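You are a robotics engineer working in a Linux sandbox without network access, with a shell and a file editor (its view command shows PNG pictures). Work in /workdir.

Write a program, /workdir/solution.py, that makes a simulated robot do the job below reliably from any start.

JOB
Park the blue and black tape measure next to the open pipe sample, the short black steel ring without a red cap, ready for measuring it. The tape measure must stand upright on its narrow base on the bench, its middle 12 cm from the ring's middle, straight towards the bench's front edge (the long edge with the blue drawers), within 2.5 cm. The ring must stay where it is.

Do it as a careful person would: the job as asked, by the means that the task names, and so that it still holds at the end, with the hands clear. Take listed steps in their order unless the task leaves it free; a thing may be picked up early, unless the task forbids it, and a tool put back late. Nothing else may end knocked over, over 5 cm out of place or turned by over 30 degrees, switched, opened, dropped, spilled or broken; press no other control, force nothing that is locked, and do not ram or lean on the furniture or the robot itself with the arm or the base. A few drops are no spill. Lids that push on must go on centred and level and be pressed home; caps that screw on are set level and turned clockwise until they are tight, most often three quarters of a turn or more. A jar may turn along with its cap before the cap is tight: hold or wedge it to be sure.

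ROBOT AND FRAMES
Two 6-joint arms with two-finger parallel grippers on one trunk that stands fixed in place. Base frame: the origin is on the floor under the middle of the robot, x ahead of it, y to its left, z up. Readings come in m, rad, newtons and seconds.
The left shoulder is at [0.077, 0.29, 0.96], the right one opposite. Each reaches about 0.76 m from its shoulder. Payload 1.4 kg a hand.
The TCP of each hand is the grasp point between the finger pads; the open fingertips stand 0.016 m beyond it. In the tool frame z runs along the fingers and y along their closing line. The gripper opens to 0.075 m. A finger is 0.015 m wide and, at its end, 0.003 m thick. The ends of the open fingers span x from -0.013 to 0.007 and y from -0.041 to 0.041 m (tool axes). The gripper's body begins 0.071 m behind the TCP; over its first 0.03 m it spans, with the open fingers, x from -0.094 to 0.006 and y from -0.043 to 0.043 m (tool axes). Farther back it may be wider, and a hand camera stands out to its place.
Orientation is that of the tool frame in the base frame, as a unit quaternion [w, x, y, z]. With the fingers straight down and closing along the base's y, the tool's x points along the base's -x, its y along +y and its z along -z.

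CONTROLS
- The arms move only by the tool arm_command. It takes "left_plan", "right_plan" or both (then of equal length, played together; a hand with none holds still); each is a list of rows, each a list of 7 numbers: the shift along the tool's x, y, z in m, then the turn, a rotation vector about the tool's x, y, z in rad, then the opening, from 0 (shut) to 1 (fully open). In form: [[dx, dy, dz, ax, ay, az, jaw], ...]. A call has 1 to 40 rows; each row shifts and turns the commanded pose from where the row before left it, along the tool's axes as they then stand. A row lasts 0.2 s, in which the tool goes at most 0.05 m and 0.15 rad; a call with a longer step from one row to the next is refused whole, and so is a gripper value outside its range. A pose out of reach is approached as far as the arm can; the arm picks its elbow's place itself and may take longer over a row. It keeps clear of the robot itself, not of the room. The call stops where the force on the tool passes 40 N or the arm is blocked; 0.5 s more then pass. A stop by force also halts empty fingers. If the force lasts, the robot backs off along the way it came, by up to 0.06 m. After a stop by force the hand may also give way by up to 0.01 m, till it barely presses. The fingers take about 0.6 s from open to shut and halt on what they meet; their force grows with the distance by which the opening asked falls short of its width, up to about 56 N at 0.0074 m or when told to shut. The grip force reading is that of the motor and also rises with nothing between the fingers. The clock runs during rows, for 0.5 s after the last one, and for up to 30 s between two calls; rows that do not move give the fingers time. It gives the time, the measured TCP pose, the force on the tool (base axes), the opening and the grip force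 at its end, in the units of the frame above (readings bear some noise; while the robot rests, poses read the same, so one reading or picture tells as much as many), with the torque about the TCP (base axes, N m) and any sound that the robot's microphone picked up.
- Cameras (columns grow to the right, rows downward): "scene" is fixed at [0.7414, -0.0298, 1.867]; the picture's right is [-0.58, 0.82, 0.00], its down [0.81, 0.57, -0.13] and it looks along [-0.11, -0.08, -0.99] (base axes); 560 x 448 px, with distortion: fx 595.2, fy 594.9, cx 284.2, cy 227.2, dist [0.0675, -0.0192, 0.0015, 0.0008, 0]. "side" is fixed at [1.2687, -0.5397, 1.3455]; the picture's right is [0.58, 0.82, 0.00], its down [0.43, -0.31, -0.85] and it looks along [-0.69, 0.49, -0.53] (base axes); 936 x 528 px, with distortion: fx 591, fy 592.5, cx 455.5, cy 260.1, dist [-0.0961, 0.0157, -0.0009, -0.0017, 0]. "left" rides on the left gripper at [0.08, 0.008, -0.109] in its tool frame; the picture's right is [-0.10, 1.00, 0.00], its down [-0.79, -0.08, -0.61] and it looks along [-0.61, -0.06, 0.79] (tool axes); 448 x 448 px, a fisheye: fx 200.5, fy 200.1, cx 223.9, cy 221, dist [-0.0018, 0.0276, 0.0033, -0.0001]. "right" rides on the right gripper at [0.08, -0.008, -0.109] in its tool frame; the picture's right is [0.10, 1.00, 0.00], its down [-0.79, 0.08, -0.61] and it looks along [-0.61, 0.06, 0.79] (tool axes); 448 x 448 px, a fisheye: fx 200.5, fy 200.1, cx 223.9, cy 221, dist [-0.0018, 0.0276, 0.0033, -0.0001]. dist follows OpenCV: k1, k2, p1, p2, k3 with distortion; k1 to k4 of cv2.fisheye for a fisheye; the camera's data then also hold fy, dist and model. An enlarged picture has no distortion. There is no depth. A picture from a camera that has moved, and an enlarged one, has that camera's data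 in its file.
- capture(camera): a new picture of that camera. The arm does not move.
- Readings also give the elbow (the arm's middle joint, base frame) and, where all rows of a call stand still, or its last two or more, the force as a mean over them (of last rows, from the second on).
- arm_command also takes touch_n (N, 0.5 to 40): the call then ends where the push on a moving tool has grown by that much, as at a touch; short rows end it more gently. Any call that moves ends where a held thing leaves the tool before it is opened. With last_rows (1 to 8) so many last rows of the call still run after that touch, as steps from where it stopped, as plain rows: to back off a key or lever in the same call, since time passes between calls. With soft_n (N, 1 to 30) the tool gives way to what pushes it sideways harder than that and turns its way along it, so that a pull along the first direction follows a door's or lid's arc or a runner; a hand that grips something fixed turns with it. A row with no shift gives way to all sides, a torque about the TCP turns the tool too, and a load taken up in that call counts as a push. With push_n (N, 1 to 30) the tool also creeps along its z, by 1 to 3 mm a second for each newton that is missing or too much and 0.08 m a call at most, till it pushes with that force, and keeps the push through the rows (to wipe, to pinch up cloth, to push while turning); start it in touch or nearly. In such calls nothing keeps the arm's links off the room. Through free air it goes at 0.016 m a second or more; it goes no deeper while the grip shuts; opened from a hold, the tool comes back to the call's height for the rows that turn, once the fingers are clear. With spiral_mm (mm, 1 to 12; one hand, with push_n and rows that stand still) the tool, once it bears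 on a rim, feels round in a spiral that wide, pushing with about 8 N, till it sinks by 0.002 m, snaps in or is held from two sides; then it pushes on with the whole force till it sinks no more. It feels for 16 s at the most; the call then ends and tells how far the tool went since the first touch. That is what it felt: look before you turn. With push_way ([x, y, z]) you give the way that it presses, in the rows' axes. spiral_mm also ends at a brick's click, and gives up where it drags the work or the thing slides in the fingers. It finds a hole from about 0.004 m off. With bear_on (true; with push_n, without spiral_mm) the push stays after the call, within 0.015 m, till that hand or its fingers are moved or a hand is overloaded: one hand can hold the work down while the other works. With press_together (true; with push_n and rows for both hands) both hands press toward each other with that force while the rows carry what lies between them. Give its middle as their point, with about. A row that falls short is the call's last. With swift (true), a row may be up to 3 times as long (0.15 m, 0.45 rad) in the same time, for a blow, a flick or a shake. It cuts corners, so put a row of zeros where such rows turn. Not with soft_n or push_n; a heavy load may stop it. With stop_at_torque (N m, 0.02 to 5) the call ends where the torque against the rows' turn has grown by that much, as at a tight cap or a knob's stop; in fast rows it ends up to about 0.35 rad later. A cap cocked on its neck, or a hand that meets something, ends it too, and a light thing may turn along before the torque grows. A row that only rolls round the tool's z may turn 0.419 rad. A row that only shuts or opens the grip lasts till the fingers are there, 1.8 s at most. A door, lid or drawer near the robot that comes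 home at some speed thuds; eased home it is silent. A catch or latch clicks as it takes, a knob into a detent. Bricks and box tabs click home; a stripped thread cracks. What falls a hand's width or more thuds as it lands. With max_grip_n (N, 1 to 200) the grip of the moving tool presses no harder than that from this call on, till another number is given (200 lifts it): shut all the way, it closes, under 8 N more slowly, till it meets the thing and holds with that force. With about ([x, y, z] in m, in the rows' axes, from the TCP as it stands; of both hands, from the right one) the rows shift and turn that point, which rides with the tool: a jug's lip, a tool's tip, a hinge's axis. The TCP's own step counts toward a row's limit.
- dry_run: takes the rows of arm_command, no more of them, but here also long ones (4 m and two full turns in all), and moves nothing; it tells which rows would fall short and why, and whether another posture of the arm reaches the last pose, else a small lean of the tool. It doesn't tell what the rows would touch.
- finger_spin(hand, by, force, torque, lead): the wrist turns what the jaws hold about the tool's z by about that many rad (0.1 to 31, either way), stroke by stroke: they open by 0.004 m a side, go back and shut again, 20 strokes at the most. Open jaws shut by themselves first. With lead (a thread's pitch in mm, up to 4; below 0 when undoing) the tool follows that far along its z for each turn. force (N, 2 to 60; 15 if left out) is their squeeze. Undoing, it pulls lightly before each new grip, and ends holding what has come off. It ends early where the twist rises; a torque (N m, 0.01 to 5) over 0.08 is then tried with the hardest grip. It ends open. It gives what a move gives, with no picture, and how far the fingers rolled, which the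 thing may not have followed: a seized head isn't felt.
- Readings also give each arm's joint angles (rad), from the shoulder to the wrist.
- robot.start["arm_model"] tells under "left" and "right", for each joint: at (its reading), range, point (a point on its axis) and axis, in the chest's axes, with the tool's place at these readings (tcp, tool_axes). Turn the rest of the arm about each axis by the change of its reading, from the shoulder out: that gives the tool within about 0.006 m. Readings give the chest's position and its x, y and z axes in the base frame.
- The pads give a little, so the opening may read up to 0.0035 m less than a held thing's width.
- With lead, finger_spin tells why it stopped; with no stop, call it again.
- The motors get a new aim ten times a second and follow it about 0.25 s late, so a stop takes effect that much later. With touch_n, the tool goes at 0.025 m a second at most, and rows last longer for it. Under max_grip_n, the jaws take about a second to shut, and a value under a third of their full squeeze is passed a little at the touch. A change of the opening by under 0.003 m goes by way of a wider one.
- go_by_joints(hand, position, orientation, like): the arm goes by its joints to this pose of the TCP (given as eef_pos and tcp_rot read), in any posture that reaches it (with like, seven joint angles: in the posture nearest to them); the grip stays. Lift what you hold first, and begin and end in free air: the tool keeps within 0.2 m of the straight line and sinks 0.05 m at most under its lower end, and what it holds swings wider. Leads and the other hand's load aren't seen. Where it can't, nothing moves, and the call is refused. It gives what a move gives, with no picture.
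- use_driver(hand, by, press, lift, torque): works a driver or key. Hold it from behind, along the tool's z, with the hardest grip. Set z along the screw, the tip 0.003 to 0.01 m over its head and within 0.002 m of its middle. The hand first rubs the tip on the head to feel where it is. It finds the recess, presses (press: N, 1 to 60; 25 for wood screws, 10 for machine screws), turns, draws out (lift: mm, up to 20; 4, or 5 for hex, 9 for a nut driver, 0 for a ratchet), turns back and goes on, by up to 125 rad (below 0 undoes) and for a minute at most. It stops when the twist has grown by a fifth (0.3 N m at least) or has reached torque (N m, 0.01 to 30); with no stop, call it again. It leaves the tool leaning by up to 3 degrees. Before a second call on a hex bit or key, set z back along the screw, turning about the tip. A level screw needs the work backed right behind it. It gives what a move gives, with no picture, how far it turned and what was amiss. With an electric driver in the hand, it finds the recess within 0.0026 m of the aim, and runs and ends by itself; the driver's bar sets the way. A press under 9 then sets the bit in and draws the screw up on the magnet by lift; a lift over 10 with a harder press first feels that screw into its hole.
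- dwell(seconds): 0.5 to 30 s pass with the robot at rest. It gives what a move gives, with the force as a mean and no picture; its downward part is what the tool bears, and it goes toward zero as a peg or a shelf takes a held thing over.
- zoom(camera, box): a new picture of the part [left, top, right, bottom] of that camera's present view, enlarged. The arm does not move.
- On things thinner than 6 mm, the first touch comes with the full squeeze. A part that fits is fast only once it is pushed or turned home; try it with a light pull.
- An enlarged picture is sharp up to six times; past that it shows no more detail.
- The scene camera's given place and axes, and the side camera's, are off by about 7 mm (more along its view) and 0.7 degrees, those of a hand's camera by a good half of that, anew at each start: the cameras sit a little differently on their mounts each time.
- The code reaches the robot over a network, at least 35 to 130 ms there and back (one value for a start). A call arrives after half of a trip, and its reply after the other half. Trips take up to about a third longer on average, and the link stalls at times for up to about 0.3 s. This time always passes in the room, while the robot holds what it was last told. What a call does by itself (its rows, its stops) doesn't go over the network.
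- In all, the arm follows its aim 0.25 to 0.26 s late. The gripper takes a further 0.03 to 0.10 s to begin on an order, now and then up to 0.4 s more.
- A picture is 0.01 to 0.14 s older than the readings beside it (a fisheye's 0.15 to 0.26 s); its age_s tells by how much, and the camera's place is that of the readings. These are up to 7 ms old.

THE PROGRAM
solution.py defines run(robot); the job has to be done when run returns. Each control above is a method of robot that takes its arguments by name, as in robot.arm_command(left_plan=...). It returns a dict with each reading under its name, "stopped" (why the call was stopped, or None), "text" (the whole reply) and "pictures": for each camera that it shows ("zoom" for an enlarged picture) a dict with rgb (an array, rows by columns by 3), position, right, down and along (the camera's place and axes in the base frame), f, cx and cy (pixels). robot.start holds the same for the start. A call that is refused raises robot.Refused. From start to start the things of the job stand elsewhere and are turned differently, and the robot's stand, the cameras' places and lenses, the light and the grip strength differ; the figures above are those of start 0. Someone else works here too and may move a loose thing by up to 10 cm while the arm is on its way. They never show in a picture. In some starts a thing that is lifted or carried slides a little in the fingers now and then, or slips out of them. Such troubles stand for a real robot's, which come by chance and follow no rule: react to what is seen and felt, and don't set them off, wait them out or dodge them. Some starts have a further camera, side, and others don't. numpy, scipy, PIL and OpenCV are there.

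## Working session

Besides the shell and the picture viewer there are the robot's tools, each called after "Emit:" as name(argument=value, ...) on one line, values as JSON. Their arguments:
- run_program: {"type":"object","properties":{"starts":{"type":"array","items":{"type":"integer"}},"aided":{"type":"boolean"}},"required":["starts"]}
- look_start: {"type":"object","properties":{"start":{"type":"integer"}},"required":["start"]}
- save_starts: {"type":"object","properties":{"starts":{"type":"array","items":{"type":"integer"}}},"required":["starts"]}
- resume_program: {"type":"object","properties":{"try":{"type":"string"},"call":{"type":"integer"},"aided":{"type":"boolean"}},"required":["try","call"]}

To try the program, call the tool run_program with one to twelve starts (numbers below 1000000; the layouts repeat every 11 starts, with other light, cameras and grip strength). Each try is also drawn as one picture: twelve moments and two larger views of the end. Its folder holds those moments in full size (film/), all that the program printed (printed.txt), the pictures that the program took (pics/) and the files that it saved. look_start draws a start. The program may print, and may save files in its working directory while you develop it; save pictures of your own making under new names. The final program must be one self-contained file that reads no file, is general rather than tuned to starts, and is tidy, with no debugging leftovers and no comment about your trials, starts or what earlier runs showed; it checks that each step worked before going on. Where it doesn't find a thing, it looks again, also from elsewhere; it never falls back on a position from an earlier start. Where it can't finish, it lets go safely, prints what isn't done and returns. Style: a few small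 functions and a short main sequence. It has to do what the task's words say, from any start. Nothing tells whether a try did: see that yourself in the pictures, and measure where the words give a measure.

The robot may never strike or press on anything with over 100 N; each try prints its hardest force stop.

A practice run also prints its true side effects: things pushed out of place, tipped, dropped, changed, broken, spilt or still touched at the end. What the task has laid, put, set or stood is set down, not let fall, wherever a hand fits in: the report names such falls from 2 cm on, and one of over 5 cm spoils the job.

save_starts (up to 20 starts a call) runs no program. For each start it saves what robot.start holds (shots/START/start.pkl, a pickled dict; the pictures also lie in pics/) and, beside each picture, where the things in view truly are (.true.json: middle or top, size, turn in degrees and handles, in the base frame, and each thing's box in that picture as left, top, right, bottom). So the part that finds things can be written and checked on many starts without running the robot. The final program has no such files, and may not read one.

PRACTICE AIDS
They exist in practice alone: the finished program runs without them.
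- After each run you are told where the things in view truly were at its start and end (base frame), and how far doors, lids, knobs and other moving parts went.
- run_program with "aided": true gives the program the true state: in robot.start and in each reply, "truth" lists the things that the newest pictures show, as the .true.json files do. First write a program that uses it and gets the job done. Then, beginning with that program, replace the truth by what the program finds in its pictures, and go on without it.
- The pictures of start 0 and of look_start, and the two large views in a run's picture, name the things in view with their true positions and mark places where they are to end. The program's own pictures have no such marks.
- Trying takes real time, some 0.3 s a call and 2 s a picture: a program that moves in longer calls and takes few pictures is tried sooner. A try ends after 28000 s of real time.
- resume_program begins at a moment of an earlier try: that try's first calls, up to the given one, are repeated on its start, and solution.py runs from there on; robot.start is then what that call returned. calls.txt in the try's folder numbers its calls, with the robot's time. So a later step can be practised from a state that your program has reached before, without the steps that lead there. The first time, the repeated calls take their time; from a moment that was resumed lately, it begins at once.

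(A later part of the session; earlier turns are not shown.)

View /workdir/dev/m1.png

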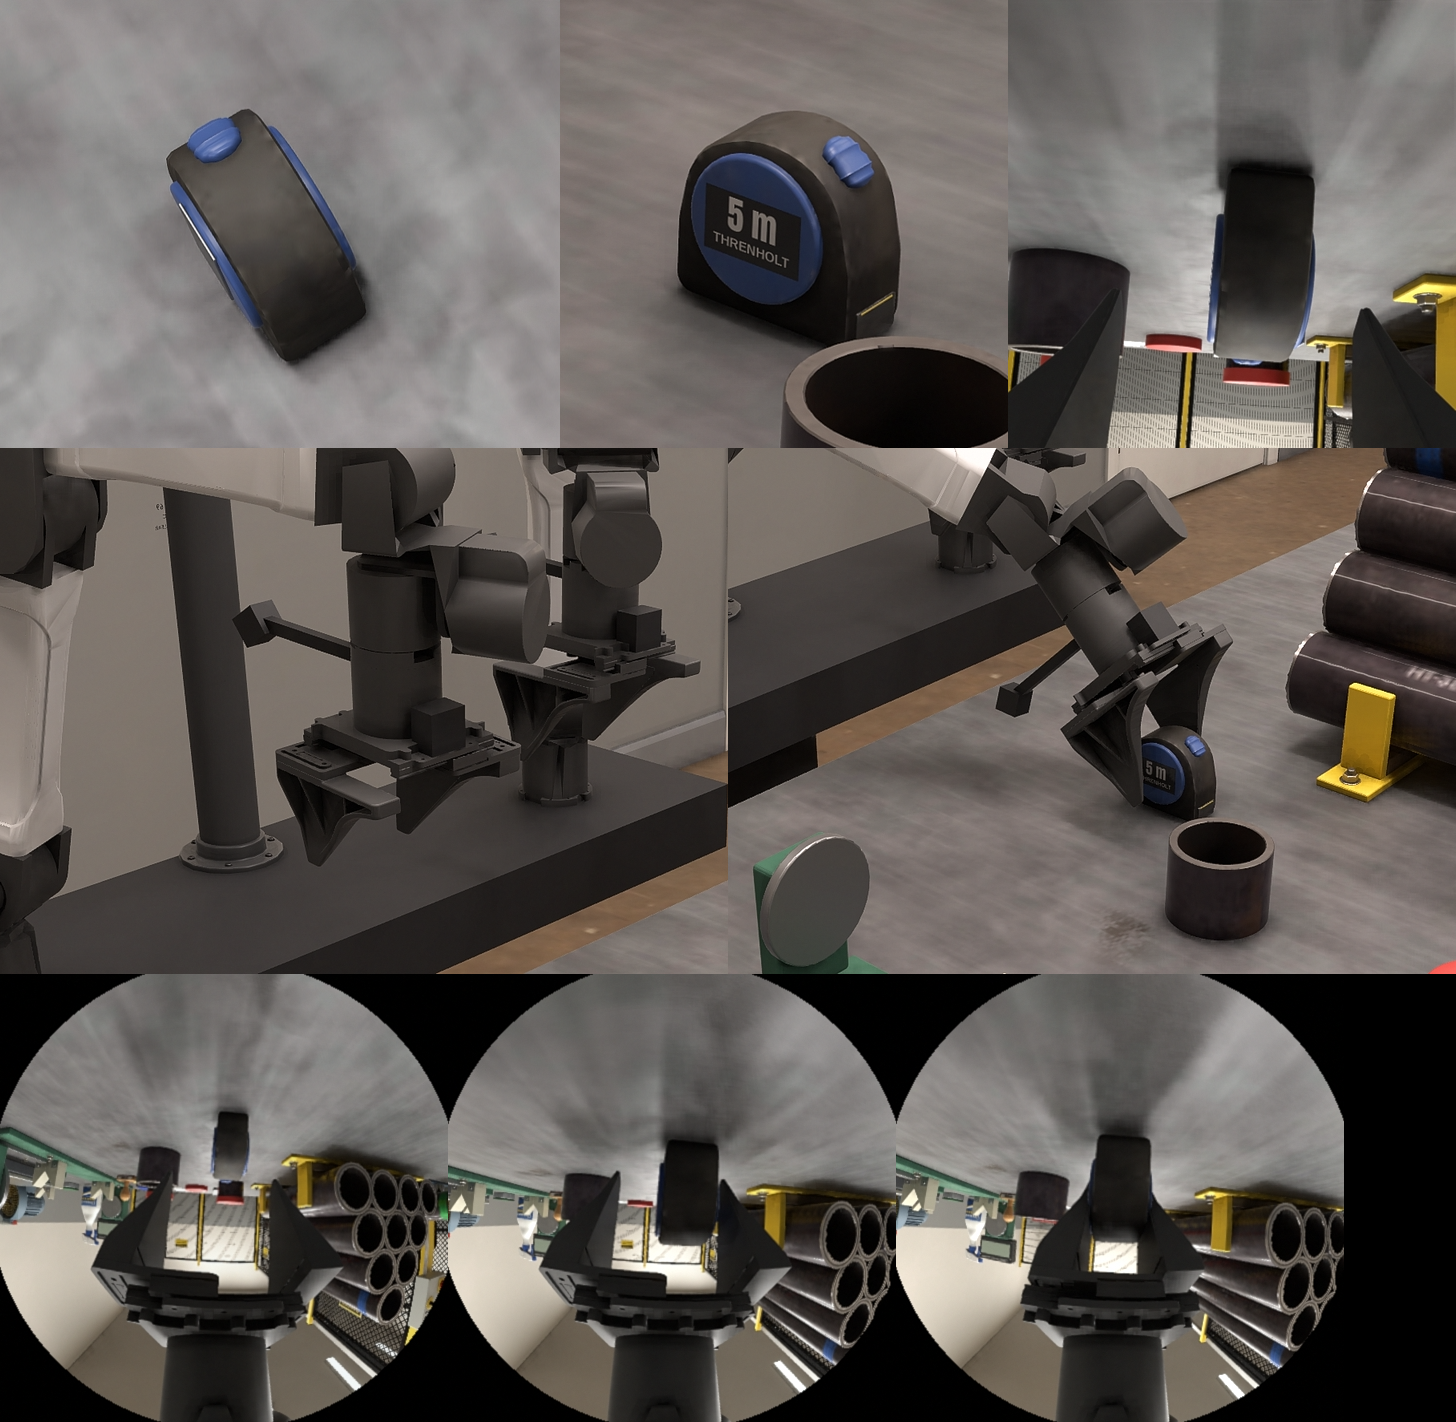

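```bash
cd /workdir; cat > dev/shape.py <<'E'
import pickle,numpy as np,cv2,json
from scipy.optimize import minimize
d='runs/002_start3/pics/'
def load(n):
    P={k:(np.array(v) if isinstance(v,list) else v) for k,v in json.load(open(d+n+'.json')).items()}
    P['rgb']=cv2.imread(d+n+'.png')[:,:,::-1].copy(); return P
def proj(P,X):
    D=X-P['position']; z=D@P['along']
    return np.c_[P['cx']+P['f']*(D@P['right'])/z,P['cy']+P['f']*(D@P['down'])/z]
P=load('002_zoom')
# rectify side zoom onto the near face plane
c=np.array([0.572,-0.003,0.85])
outs=[]
for yy in (-0.014,-0.016):
    xs=np.arange(-0.06,0.06,0.0002); zs=np.arange(0.09,-0.03,-0.0002)
    X,Z=np.meshgrid(xs,zs); W=np.c_[X.ravel(),np.full(X.size,yy),Z.ravel()]+c
    uv=proj(P,W).reshape(*X.shape,2).astype(np.float32)
    im=cv2.remap(P['rgb'][:,:,::-1],uv[...,0],uv[...,1],cv2.INTER_LINEAR)
    im=(255*(im/255.)**0.6).astype(np.uint8).copy()
    for k in range(0,600,50):
        cv2.line(im,(k,0),(k,600),(0,200,0),1); cv2.line(im,(0,k),(600,k),(0,200,0),1)
    outs.append(im); break
P=load('001_zoom')
xs=np.arange(-0.06,0.06,0.0002); X,Y=np.meshgrid(xs,-xs); W=np.c_[X.ravel(),Y.ravel(),np.full(X.size,0.055)]+c
uv=proj(P,W).reshape(*X.shape,2).astype(np.float32)
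im=cv2.remap(P['rgb'][:,:,::-1],uv[...,0],uv[...,1],cv2.INTER_LINEAR).copy()
for k in range(0,600,50):
    cv2.line(im,(k,0),(k,600),(0,200,0),1); cv2.line(im,(0,k),(600,k),(0,200,0),1)
cv2.imwrite('dev/m1.png',np.hstack([outs[0][:600,:600],im[:600,:600]]))
E
python3 dev/shape.py
```

```text
(no output)
```

View /workdir/dev/m1.png

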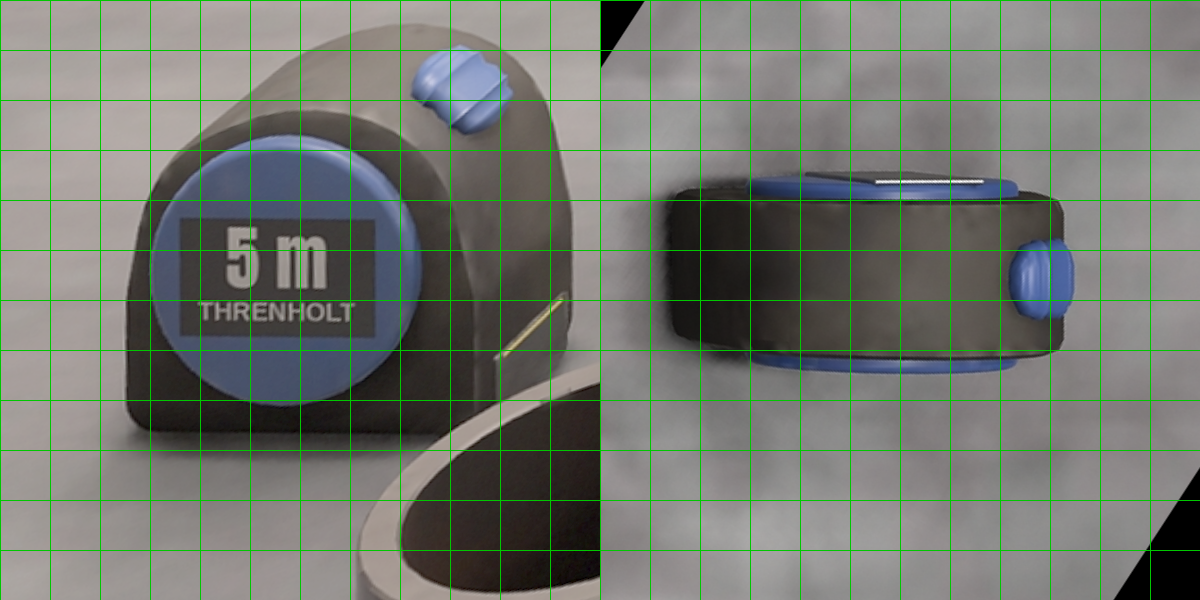

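Emit:
save_starts(starts=[20,21,22,23,24,25,26,27,28,29,30,31,32,33,34,35,36,37,38,39])

```text
shots/20: start.pkl, pics/000_scene.true.json, pics/000_right.true.json, pics/000_left.true.json, pics/000_side.true.json
shots/21: start.pkl, pics/000_scene.true.json, pics/000_right.true.json, pics/000_left.true.json, pics/000_side.true.json
shots/22: start.pkl, pics/000_scene.true.json, pics/000_right.true.json, pics/000_left.true.json, pics/000_side.true.json
shots/23: start.pkl, pics/000_scene.true.json, pics/000_right.true.json, pics/000_left.true.json, pics/000_side.true.json
shots/24: start.pkl, pics/000_scene.true.json, pics/000_right.true.json, pics/000_left.true.json, pics/000_side.true.json
shots/25: start.pkl, pics/000_scene.true.json, pics/000_right.true.json, pics/000_left.true.json, pics/000_side.true.json
shots/26: start.pkl, pics/000_scene.true.json, pics/000_right.true.json, pics/000_left.true.json, pics/000_side.true.json
shots/27: start.pkl, pics/000_scene.true.json, pics/000_right.true.json, pics/000_left.true.json, pics/000_side.true.json
shots/28: start.pkl, pics/000_scene.true.json, pics/000_right.true.json, pics/000_left.true.json, pics/000_side.true.json
shots/29: start.pkl, pics/000_scene.true.json, pics/000_right.true.json, pics/000_left.true.json, pics/000_side.true.json
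shots/30: start.pkl, pics/000_scene.true.json, pics/000_right.true.json, pics/000_left.true.json, pics/000_side.true.json
shots/31: start.pkl, pics/000_scene.true.json, pics/000_right.true.json, pics/000_left.true.json, pics/000_side.true.json
shots/32: start.pkl, pics/000_scene.true.json, pics/000_right.true.json, pics/000_left.true.json, pics/000_side.true.json
shots/33: start.pkl, pics/000_scene.true.json, pics/000_right.true.json, pics/000_left.true.json, pics/000_side.true.json
shots/34: start.pkl, pics/000_scene.true.json, pics/000_right.true.json, pics/000_left.true.json, pics/000_side.true.json
shots/35: start.pkl, pics/000_scene.true.json, pics/000_right.true.json, pics/000_left.true.json, pics/000_side.true.json
shots/36: start.pkl, pics/000_scene.true.json, pics/000_right.true.json, pics/000_left.true.json, pics/000_side.true.json
shots/37: start.pkl, pics/000_scene.true.json, pics/000_right.true.json, pics/000_left.true.json, pics/000_side.true.json
shots/38: start.pkl, pics/000_scene.true.json, pics/000_right.true.json, pics/000_left.true.json, pics/000_side.true.json
shots/39: start.pkl, pics/000_scene.true.json, pics/000_right.true.json, pics/000_left.true.json, pics/000_side.true.json
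```

Emit:
save_starts(starts=[40,41,42,43,44,45,46,47,48,49,50,51,52,53,54,55,56,57,58,59])

```text
shots/40: start.pkl, pics/000_scene.true.json, pics/000_right.true.json, pics/000_left.true.json, pics/000_side.true.json
shots/41: start.pkl, pics/000_scene.true.json, pics/000_right.true.json, pics/000_left.true.json, pics/000_side.true.json
shots/42: start.pkl, pics/000_scene.true.json, pics/000_right.true.json, pics/000_left.true.json, pics/000_side.true.json
shots/43: start.pkl, pics/000_scene.true.json, pics/000_right.true.json, pics/000_left.true.json, pics/000_side.true.json
shots/44: start.pkl, pics/000_scene.true.json, pics/000_right.true.json, pics/000_left.true.json, pics/000_side.true.json
shots/45: start.pkl, pics/000_scene.true.json, pics/000_right.true.json, pics/000_left.true.json, pics/000_side.true.json
shots/46: start.pkl, pics/000_scene.true.json, pics/000_right.true.json, pics/000_left.true.json, pics/000_side.true.json
shots/47: start.pkl, pics/000_scene.true.json, pics/000_right.true.json, pics/000_left.true.json, pics/000_side.true.json
shots/48: start.pkl, pics/000_scene.true.json, pics/000_right.true.json, pics/000_left.true.json, pics/000_side.true.json
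shots/49: start.pkl, pics/000_scene.true.json, pics/000_right.true.json, pics/000_left.true.json, pics/000_side.true.json
shots/50: start.pkl, pics/000_scene.true.json, pics/000_right.true.json, pics/000_left.true.json, pics/000_side.true.json
shots/51: start.pkl, pics/000_scene.true.json, pics/000_right.true.json, pics/000_left.true.json, pics/000_side.true.json
shots/52: start.pkl, pics/000_scene.true.json, pics/000_right.true.json, pics/000_left.true.json, pics/000_side.true.json
start 53: the simulator could not run this start; take another
shots/54: start.pkl, pics/000_scene.true.json, pics/000_right.true.json, pics/000_left.true.json, pics/000_side.true.json
shots/55: start.pkl, pics/000_scene.true.json, pics/000_right.true.json, pics/000_left.true.json, pics/000_side.true.json
shots/56: start.pkl, pics/000_scene.true.json, pics/000_right.true.json, pics/000_left.true.json, pics/000_side.true.json
shots/57: start.pkl, pics/000_scene.true.json, pics/000_right.true.json, pics/000_left.true.json, pics/000_side.true.json
shots/58: start.pkl, pics/000_scene.true.json, pics/000_right.true.json, pics/000_left.true.json, pics/000_side.true.json
shots/59: start.pkl, pics/000_scene.true.json, pics/000_right.true.json, pics/000_left.true.json, pics/000_side.true.json
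```

```bash
cd /workdir; cat > dev/perc.py <<'E'
import cv2
import numpy as np
from scipy.ndimage import map_coordinates
from scipy.optimize import minimize
from scipy.spatial.transform import Rotation

BENCH_Z = 0.85
TAPE_SIZE = np.array([0.072, 0.032, 0.067])
RING_RADIUS, RING_WALL, RING_HEIGHT = 0.038, 0.006, 0.06
AREA = (0.33, 0.98, -0.38, 0.33)
UP = np.array([0.0, 0.0, 1.0])


def turn(yaw):
    return Rotation.from_euler("z", yaw).as_matrix()


def project(pic, points):
    """Pixels (column, row) of base-frame points."""
    d = points - pic["position"]
    x, y, z = d @ pic["right"], d @ pic["down"], d @ pic["along"]
    k = pic.get("dist", np.zeros(5))
    if pic.get("model") == "fisheye":
        r = np.hypot(x, y) + 1e-9
        t = np.arctan2(r, z)
        s = t * np.polyval([*k[::-1], 1], t * t) / r
        u, v = x * s, y * s
    else:
        x, y = np.clip([x, y] / np.maximum(z, 1e-3), -1.5, 1.5)
        r2 = x * x + y * y
        s = 1 + k[0] * r2 + k[1] * r2 ** 2 + k[4] * r2 ** 3
        u = x * s + 2 * k[2] * x * y + k[3] * (r2 + 2 * x * x)
        v = y * s + 2 * k[3] * x * y + k[2] * (r2 + 2 * y * y)
    return np.stack([pic["cx"] + pic["f"] * u, pic["cy"] + pic.get("fy", pic["f"]) * v], -1)


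def sample(image, pixels, outside=np.nan):
    return map_coordinates(image, [pixels[..., 1], pixels[..., 0]], order=1, cval=outside)


def plane_grid(z, step, area=AREA):
    x, y = np.meshgrid(np.arange(area[0], area[1], step), np.arange(area[2], area[3], step), indexing="ij")
    return np.stack([x, y, np.full_like(x, z)], -1)


def channels(pic):
    """Red, green and blue, each as a share of the bare bench's value."""
    rgb = cv2.GaussianBlur(np.asarray(pic["rgb"], np.float32), (0, 0), 0.6)
    pixels = project(pic, plane_grid(BENCH_Z, 0.01, (0.42, 0.85, -0.25, 0.1)))
    bench = np.stack([sample(rgb[..., c], pixels).ravel() for c in range(3)], -1)
    bench = bench[np.isfinite(bench[:, 0])]
    level = bench.sum(1)
    low, high = np.percentile(level, [50, 85])
    return np.moveaxis(rgb / np.median(bench[(level >= low) & (level <= high)], 0), -1, 0)


def rim_score(pic, image, centres):
    angle = np.linspace(0, 2 * np.pi, 32, endpoint=False)
    spokes = np.stack([np.cos(angle), np.sin(angle), 0 * angle], -1)
    inner, rim, outer = (sample(image, project(pic, centres[..., None, :] + spokes * (RING_RADIUS + k * RING_WALL)))
                         for k in (-1.4, -0.5, 0.4))
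    score = 2 * np.tanh((rim - inner) / 0.25) + np.tanh(np.abs(rim - outer) / 0.25)
    return np.nan_to_num(score).mean(-1) / 3


def find_ring(pic):
    green = channels(pic)[1]
    grid = plane_grid(BENCH_Z + RING_HEIGHT, 0.003).reshape(-1, 3)
    score = rim_score(pic, green, grid)
    best = grid[score.argmax()]
    second = score[np.linalg.norm(grid - best, axis=1) > 0.05].max()
    fine = plane_grid(0, 0.0005, (-0.003, 0.0031, -0.003, 0.0031)).reshape(-1, 3) + best
    score = rim_score(pic, green, fine)
    return fine[score.argmax()], score.max(), second


def tape_shape():
    """Corner points of the case and its side discs, about the tape measure's middle."""
    half = TAPE_SIZE / 2
    arc, circle = np.linspace(0, np.pi, 13), np.linspace(0, 2 * np.pi, 16, endpoint=False)
    case = np.r_[np.c_[half[0] * np.cos(arc), half[2] + 0.041 * (np.sin(arc) - 1)],
                 [[-half[0] + 0.001, -half[2]], [half[0] - 0.001, -half[2]]]]
    disc = np.c_[0.026 * np.cos(circle) - 0.003, 0.026 * np.sin(circle) - 0.001]
    return np.concatenate([np.insert(part, 1, side * y, axis=1)
                           for part, y in ((case, half[1] - 0.0005), (disc, half[1] + 0.003)) for side in (-1, 1)])


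TAPE_POINTS = tape_shape()


def outline(pic, middle, axes):
    hull = cv2.convexHull(project(pic, middle + TAPE_POINTS @ axes.T).astype(np.float32))[:, 0].astype(float)
    sides = np.roll(hull, -1, 0) - hull
    lengths = np.hypot(*sides.T) + 1e-9
    ends = np.cumsum(lengths)
    at = (np.arange(64) + 0.5) / 64 * ends[-1]
    i = np.searchsorted(ends, at)
    along = sides[i] / lengths[i, None]
    return hull[i] + along * (at - ends[i] + lengths[i])[:, None], along[:, ::-1] * [1, -1]


def outline_score(pic, red, middle, axes, reach):
    points, normals = outline(pic, middle, axes)
    steps = reach * np.array([0.5, 1.0, 1.5])[:, None, None] * normals
    inside, outside = sample(red, points - steps, 1.0), sample(red, points + steps, 0.0)
    core = sample(red, points.mean(0) + np.array([0.3, 0.65])[:, None, None] * (points - points.mean(0)), 1.0)
    return np.tanh((np.minimum(outside, 1.1) - inside) / 0.5).mean() - np.clip(core - 0.6, 0, 0.5).mean()


def refine(score, guess, steps):
    guess = np.asarray(guess, float)
    simplex = np.vstack([guess, guess + np.diag(steps)])
    fit = minimize(lambda v: -score(v), guess, method="Nelder-Mead",
                   options=dict(initial_simplex=simplex, xatol=3e-4, fatol=1e-3, maxfev=300))
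    return fit.x, -fit.fun


def blue_spots(pic, red, green, blue):
    mask = ((blue - red > 0.22) & (blue > 1.45 * red) & (blue > 1.1 * green)).astype(np.uint8)
    grid = plane_grid(BENCH_Z + 0.05, 0.002)
    top = (sample(mask.astype(float), project(pic, grid), 0) > 0.4).astype(np.uint8)
    count, labels = cv2.connectedComponents(cv2.dilate(top, np.ones((13, 13), np.uint8)))
    spots = [grid[(labels == k) & (top > 0)] for k in range(1, count)]
    return [s.mean(0) for s in spots if len(s) >= 6]


def find_tape(pic):
    red, green, blue = channels(pic)
    found = []
    for spot in blue_spots(pic, red, green, blue):
        for lying in (False, True):
            z = BENCH_Z + TAPE_SIZE[1 if lying else 2] / 2
            centre = spot + (spot - pic["position"]) * (z - spot[2]) / (spot[2] - pic["position"][2])
            roll = Rotation.from_euler("x", np.pi / 2 * lying).as_matrix()
            def score(v, reach=1.5):
                return outline_score(pic, red, np.array([v[0], v[1], z]), turn(v[2]) @ roll, reach)
            span = np.arange(-0.032, 0.033, 0.008)
            seeds = [(centre[0] + dx, centre[1] + dy, yaw) for dx in span for dy in span
                     for yaw in np.arange(0, (1 + lying) * np.pi, np.pi / 6)]
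            seeds.sort(key=lambda v: -score(v, 4))
            v, value = max((refine(score, refine(lambda v: score(v, 3), s, [0.004, 0.004, 0.2])[0], [0.002, 0.002, 0.1]) for s in seeds[:3]), key=lambda f: f[1])
            found.append((value, np.array([v[0], v[1], z]), v[2], lying))
    return sorted(found, key=lambda f: -f[0])


def find_front(pic):
    blue = channels(pic)[2]
    best = (0, 0, 0)
    offsets, run = np.arange(0.18, 0.6, 0.003), np.arange(-0.7, 0.7, 0.01)
    for yaw in np.radians(np.arange(-35, 35.1, 0.5)):
        ahead, left = turn(yaw).T[:2]
        lines = offsets[:, None, None] * ahead + run[:, None] * left + BENCH_Z * UP
        floor, near, far = (sample(blue, project(pic, lines + k * ahead)) for k in (-0.005, 0.005, 0.03))
        seen = np.nan_to_num(np.clip((np.minimum(near, far) - floor) / 0.25, 0, 1) * (far < 1.5)).sum(1) * 0.01
        best = max(best, (seen.max(), yaw, offsets[seen.argmax()]))
    return best
E
cat > dev/t1.py <<'E'
import sys,pickle,json,time,os,numpy as np
sys.path.insert(0,'dev'); from perc import *
np.set_printoptions(precision=3,suppress=True,linewidth=200)
cam=sys.argv[1]
for i in range(int(sys.argv[2]),int(sys.argv[3])):
    if not os.path.exists(f'shots/{i}/start.pkl'): continue
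    s=pickle.load(open(f'shots/{i}/start.pkl','rb'))
    if cam not in s['pictures']: print(i,'none'); continue
    pic=s['pictures'][cam]
    T=json.load(open(f'shots/{i}/pics/000_scene.true.json'))['things']; c=np.array(T[0]['centre'])
    t=time.time(); r,rs,r2=find_ring(pic); f=find_tape(pic); e=find_front(pic)
    b=f[0]; err=b[1]-c
    print(i,i%11,'ring',(r-err)[:2],f'{rs:.2f}/{r2:.2f}','tape',(err*1000)[:2].round(),f'{(np.degrees(b[2])+90)%180-90:.1f}',[f'{x[0]:.2f}'+'L'*x[3] for x in f[:4]],f'edge {e[0]:.2f} {np.degrees(e[1]):.1f} {e[2]-T[1]["top"][0]:.3f}',f'{time.time()-t:.1f}s',flush=True)
E
(python3 dev/t1.py scene 0 30 > dev/o1.txt & python3 dev/t1.py scene 30 60 > dev/o2.txt; wait); cat dev/o1.txt dev/o2.txt | sort -k2,2n -k1,1n
```

```text
0 0 ring [ 0.813 -0.042] 0.89/0.43 tape [8. 1.] -0.3 ['0.57', '0.30L'] edge 0.82 0.0 -0.401 1.8s
11 0 ring [ 0.815 -0.04 ] 0.74/0.48 tape [ -7. -17.] 0.9 ['0.66', '0.37L'] edge 1.35 0.0 -0.422 1.4s
22 0 ring [ 0.814 -0.043] 0.86/0.49 tape [ 13. -11.] 0.7 ['0.62', '0.32L'] edge 0.86 0.0 -0.398 1.4s
33 0 ring [ 0.815 -0.042] 0.80/0.43 tape [-3. -2.] 0.6 ['0.54', '0.31L', '0.18', '0.15L'] edge 0.79 0.0 -0.416 2.2s
44 0 ring [ 0.811 -0.038] 0.81/0.45 tape [-15.   6.] 2.8 ['0.63', '0.27L'] edge 0.89 0.5 -0.422 1.6s
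55 0 ring [ 0.814 -0.043] 0.80/0.39 tape [-0.  4.] -0.3 ['0.56', '0.29L'] edge 0.79 -0.5 -0.413 1.4s
1 1 ring [ 0.717 -0.097] 0.90/0.49 tape [-0. -3.] 0.5 ['0.61', '0.40L'] edge 0.63 0.0 -0.409 1.6s
12 1 ring [ 0.715 -0.098] 0.93/0.47 tape [-6. -5.] -0.6 ['0.64', '0.36L'] edge 0.92 -0.5 -0.418 1.5s
23 1 ring [ 0.718 -0.098] 0.83/0.39 tape [10. -7.] -0.0 ['0.57', '0.25L'] edge 0.51 0.0 -0.400 1.3s
34 1 ring [ 0.716 -0.098] 0.82/0.42 tape [ 5. -1.] -0.3 ['0.65', '0.33L'] edge 0.44 -0.5 -0.403 3.0s
45 1 ring [ 0.718 -0.098] 0.89/0.46 tape [-4.  7.] -0.3 ['0.48', '0.28L'] edge 0.98 0.0 -0.418 1.8s
56 1 ring [ 0.718 -0.098] 0.88/0.54 tape [ 3. -1.] 0.2 ['0.66', '0.44L'] edge 0.75 0.0 -0.409 1.7s
2 2 ring [ 0.768 -0.101] 0.87/0.43 tape [  2. -18.] -1.0 ['0.43', '0.26L'] edge 1.25 -0.5 -0.408 1.4s
13 2 ring [ 0.767 -0.098] 0.83/0.46 tape [ -5. -15.] 0.6 ['0.66', '0.36L', '0.31', '0.28L'] edge 0.93 0.0 -0.411 2.7s
24 2 ring [ 0.771 -0.102] 0.90/0.49 tape [-3. -9.] 0.7 ['0.65', '0.39L'] edge 0.76 0.5 -0.417 1.6s
35 2 ring [ 0.77  -0.101] 0.83/0.46 tape [  4. -13.] 0.1 ['0.66', '0.32L', '0.24', '0.22L'] edge 0.73 0.0 -0.405 2.1s
46 2 ring [ 0.771 -0.1  ] 0.78/0.47 tape [ 4. -5.] -0.1 ['0.53', '0.42', '0.38L', '0.30L'] edge 0.98 0.5 -0.408 2.7s
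57 2 ring [ 0.771 -0.099] 0.92/0.53 tape [10. -8.] 1.2 ['0.65', '0.39L'] edge 1.09 0.5 -0.402 1.8s
3 3 ring [ 0.698 -0.116] 0.80/0.45 tape [6. 5.] -1.1 ['0.57', '0.27L'] edge 0.31 1.0 -0.412 1.5s
14 3 ring [ 0.699 -0.114] 0.82/0.49 tape [11. -6.] 0.8 ['0.61', '0.33L'] edge 0.59 0.0 -0.397 2.3s
25 3 ring [ 0.698 -0.117] 0.77/0.42 tape [ -9. -13.] -0.6 ['0.57', '0.28L'] edge 0.79 -0.5 -0.421 1.7s
36 3 ring [ 0.698 -0.118] 0.86/0.51 tape [ 6. -8.] 0.2 ['0.56', '0.35L'] edge 0.35 -1.5 -0.406 1.7s
47 3 ring [ 0.698 -0.119] 0.81/0.43 tape [  4. -10.] -1.5 ['0.60', '0.30L'] edge 0.57 -1.0 -0.412 1.5s
58 3 ring [ 0.702 -0.118] 0.88/0.47 tape [2. 9.] 1.0 ['0.62', '0.43L'] edge 0.89 0.5 -0.415 1.6s
4 4 ring [ 0.748 -0.103] 0.83/0.44 tape [ 1. 10.] 0.9 ['0.55', '0.32L'] edge 0.38 -3.5 -0.399 2.3s
15 4 ring [ 0.747 -0.099] 0.83/0.41 tape [13.  5.] 0.9 ['0.67', '0.35L'] edge 1.36 1.0 -0.396 1.9s
26 4 ring [ 0.746 -0.102] 0.90/0.49 tape [-2.  3.] 0.2 ['0.63', '0.33L'] edge 0.71 0.5 -0.414 1.7s
37 4 ring [ 0.747 -0.105] 0.86/0.40 tape [ 4. -7.] -0.3 ['0.58', '0.36L'] edge 0.81 -0.5 -0.411 1.6s
48 4 ring [ 0.746 -0.104] 0.76/0.41 tape [-1. -1.] -0.5 ['0.62', '0.62', '0.31L', '0.31L'] edge 0.72 -0.5 -0.414 3.7s
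59 4 ring [ 0.749 -0.101] 0.89/0.48 tape [-4.  0.] 1.2 ['0.57', '0.38L'] edge 0.78 1.0 -0.417 1.6s
5 5 ring [ 0.735 -0.074] 0.88/0.47 tape [ 1. -6.] -0.9 ['0.65', '0.32L'] edge 0.86 -0.5 -0.414 1.9s
16 5 ring [ 0.737 -0.072] 0.82/0.41 tape [-8. -2.] 0.2 ['0.67', '0.34L'] edge 0.83 -0.5 -0.420 1.8s
27 5 ring [ 0.738 -0.07 ] 0.83/0.42 tape [-10.   7.] 0.3 ['0.69', '0.29L'] edge 0.78 0.5 -0.420 1.6s
38 5 ring [ 0.737 -0.072] 0.77/0.44 tape [ 6. 13.] 1.6 ['0.59', '0.36L'] edge 0.88 0.0 -0.408 1.6s
49 5 ring [ 0.737 -0.075] 0.87/0.42 tape [-8.  8.] -0.5 ['0.68', '0.31L'] edge 0.91 -1.0 -0.423 1.4s
6 6 ring [ 0.742 -0.107] 0.86/0.50 tape [-12.   8.] 0.4 ['0.56', '0.39L'] edge 0.82 0.5 -0.429 1.7s
17 6 ring [ 0.74  -0.108] 0.79/0.38 tape [10. -3.] -2.1 ['0.64', '0.35L', '0.18', '0.18L'] edge 0.94 -0.5 -0.408 2.1s
28 6 ring [ 0.74  -0.105] 0.81/0.43 tape [-7. -9.] 0.2 ['0.52', '0.28L', '0.17L', '0.16'] edge 0.51 -0.5 -0.417 3.4s
39 6 ring [ 0.738 -0.106] 0.81/0.44 tape [3. 2.] -0.6 ['0.62', '0.24L'] edge 0.80 0.0 -0.411 1.5s
50 6 ring [ 0.741 -0.108] 0.82/0.46 tape [-9. -3.] -0.4 ['0.59', '0.25L'] edge 0.56 -1.0 -0.423 1.7s
7 7 ring [ 0.747 -0.121] 0.79/0.47 tape [0. 2.] -0.3 ['0.59', '0.36L', '0.31', '0.18L'] edge 0.83 -0.5 -0.408 2.7s
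18 7 ring [ 0.748 -0.121] 0.83/0.47 tape [ 8. 17.] 1.1 ['0.60', '0.41L'] edge 0.92 0.5 -0.402 1.7s
29 7 ring [ 0.748 -0.12 ] 0.88/0.36 tape [-10.  -2.] 1.5 ['0.57', '0.27L', '0.26', '0.22L'] edge 0.99 0.0 -0.420 2.8s
40 7 ring [ 0.749 -0.12 ] 0.81/0.44 tape [-14.  -3.] 0.3 ['0.58', '0.33L', '0.21', '0.20L'] edge 0.58 0.5 -0.429 2.9s
51 7 ring [ 0.748 -0.125] 0.82/0.41 tape [23. -9.] 0.2 ['0.53', '0.33L', '0.17', '0.12L'] edge 0.88 -0.5 -0.390 2.5s
8 8 ring [ 0.729 -0.115] 0.80/0.40 tape [5. 2.] 0.3 ['0.62', '0.30L'] edge 0.86 0.5 -0.412 1.6s
19 8 ring [ 0.729 -0.118] 0.91/0.54 tape [4. 8.] 0.4 ['0.63', '0.38L'] edge 0.98 0.0 -0.412 1.4s
30 8 ring [ 0.727 -0.115] 0.88/0.43 tape [-1.  4.] 0.8 ['0.61', '0.34L'] edge 1.21 0.5 -0.412 1.9s
41 8 ring [ 0.726 -0.118] 0.88/0.41 tape [12. 11.] -0.9 ['0.49', '0.26L'] edge 1.05 -0.5 -0.400 2.3s
52 8 ring [ 0.729 -0.117] 0.78/0.43 tape [ -5. -12.] -0.4 ['0.48', '0.42', '0.30L', '0.22L'] edge 0.76 0.0 -0.421 1.9s
9 9 ring [ 0.681 -0.066] 0.86/0.45 tape [ 1. -3.] 0.4 ['0.66', '0.37L'] edge 0.89 -0.5 -0.409 2.0s
20 9 ring [ 0.684 -0.068] 0.80/0.47 tape [ 15. -20.] 0.1 ['0.54', '0.26L'] edge 0.63 -0.5 -0.400 1.8s
31 9 ring [ 0.683 -0.067] 0.82/0.50 tape [ 2. -9.] 0.5 ['0.57', '0.38L', '0.29', '0.25L'] edge 0.62 0.0 -0.406 2.5s
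42 9 ring [ 0.682 -0.067] 0.83/0.44 tape [12. -3.] -0.0 ['0.63', '0.30L'] edge 0.81 -0.5 -0.406 2.1s
10 10 ring [ 0.796 -0.078] 0.83/0.51 tape [12.  2.] 0.2 ['0.53', '0.40L'] edge 0.82 0.0 -0.398 1.6s
21 10 ring [ 0.796 -0.08 ] 0.86/0.48 tape [-3. 29.] 0.1 ['0.58', '0.41L'] edge 0.80 0.5 -0.416 2.0s
32 10 ring [ 0.795 -0.078] 0.87/0.48 tape [ 5. -9.] 1.3 ['0.56', '0.41L'] edge 1.15 -0.5 -0.410 1.8s
43 10 ring [ 0.795 -0.083] 0.84/0.51 tape [-4. 15.] -0.9 ['0.58', '0.42L'] edge 0.84 -0.5 -0.422 2.0s
54 10 ring [ 0.793 -0.077] 0.78/0.40 tape [-2.  9.] 0.3 ['0.48', '0.26L'] edge 0.88 -0.5 -0.410 1.6s
```

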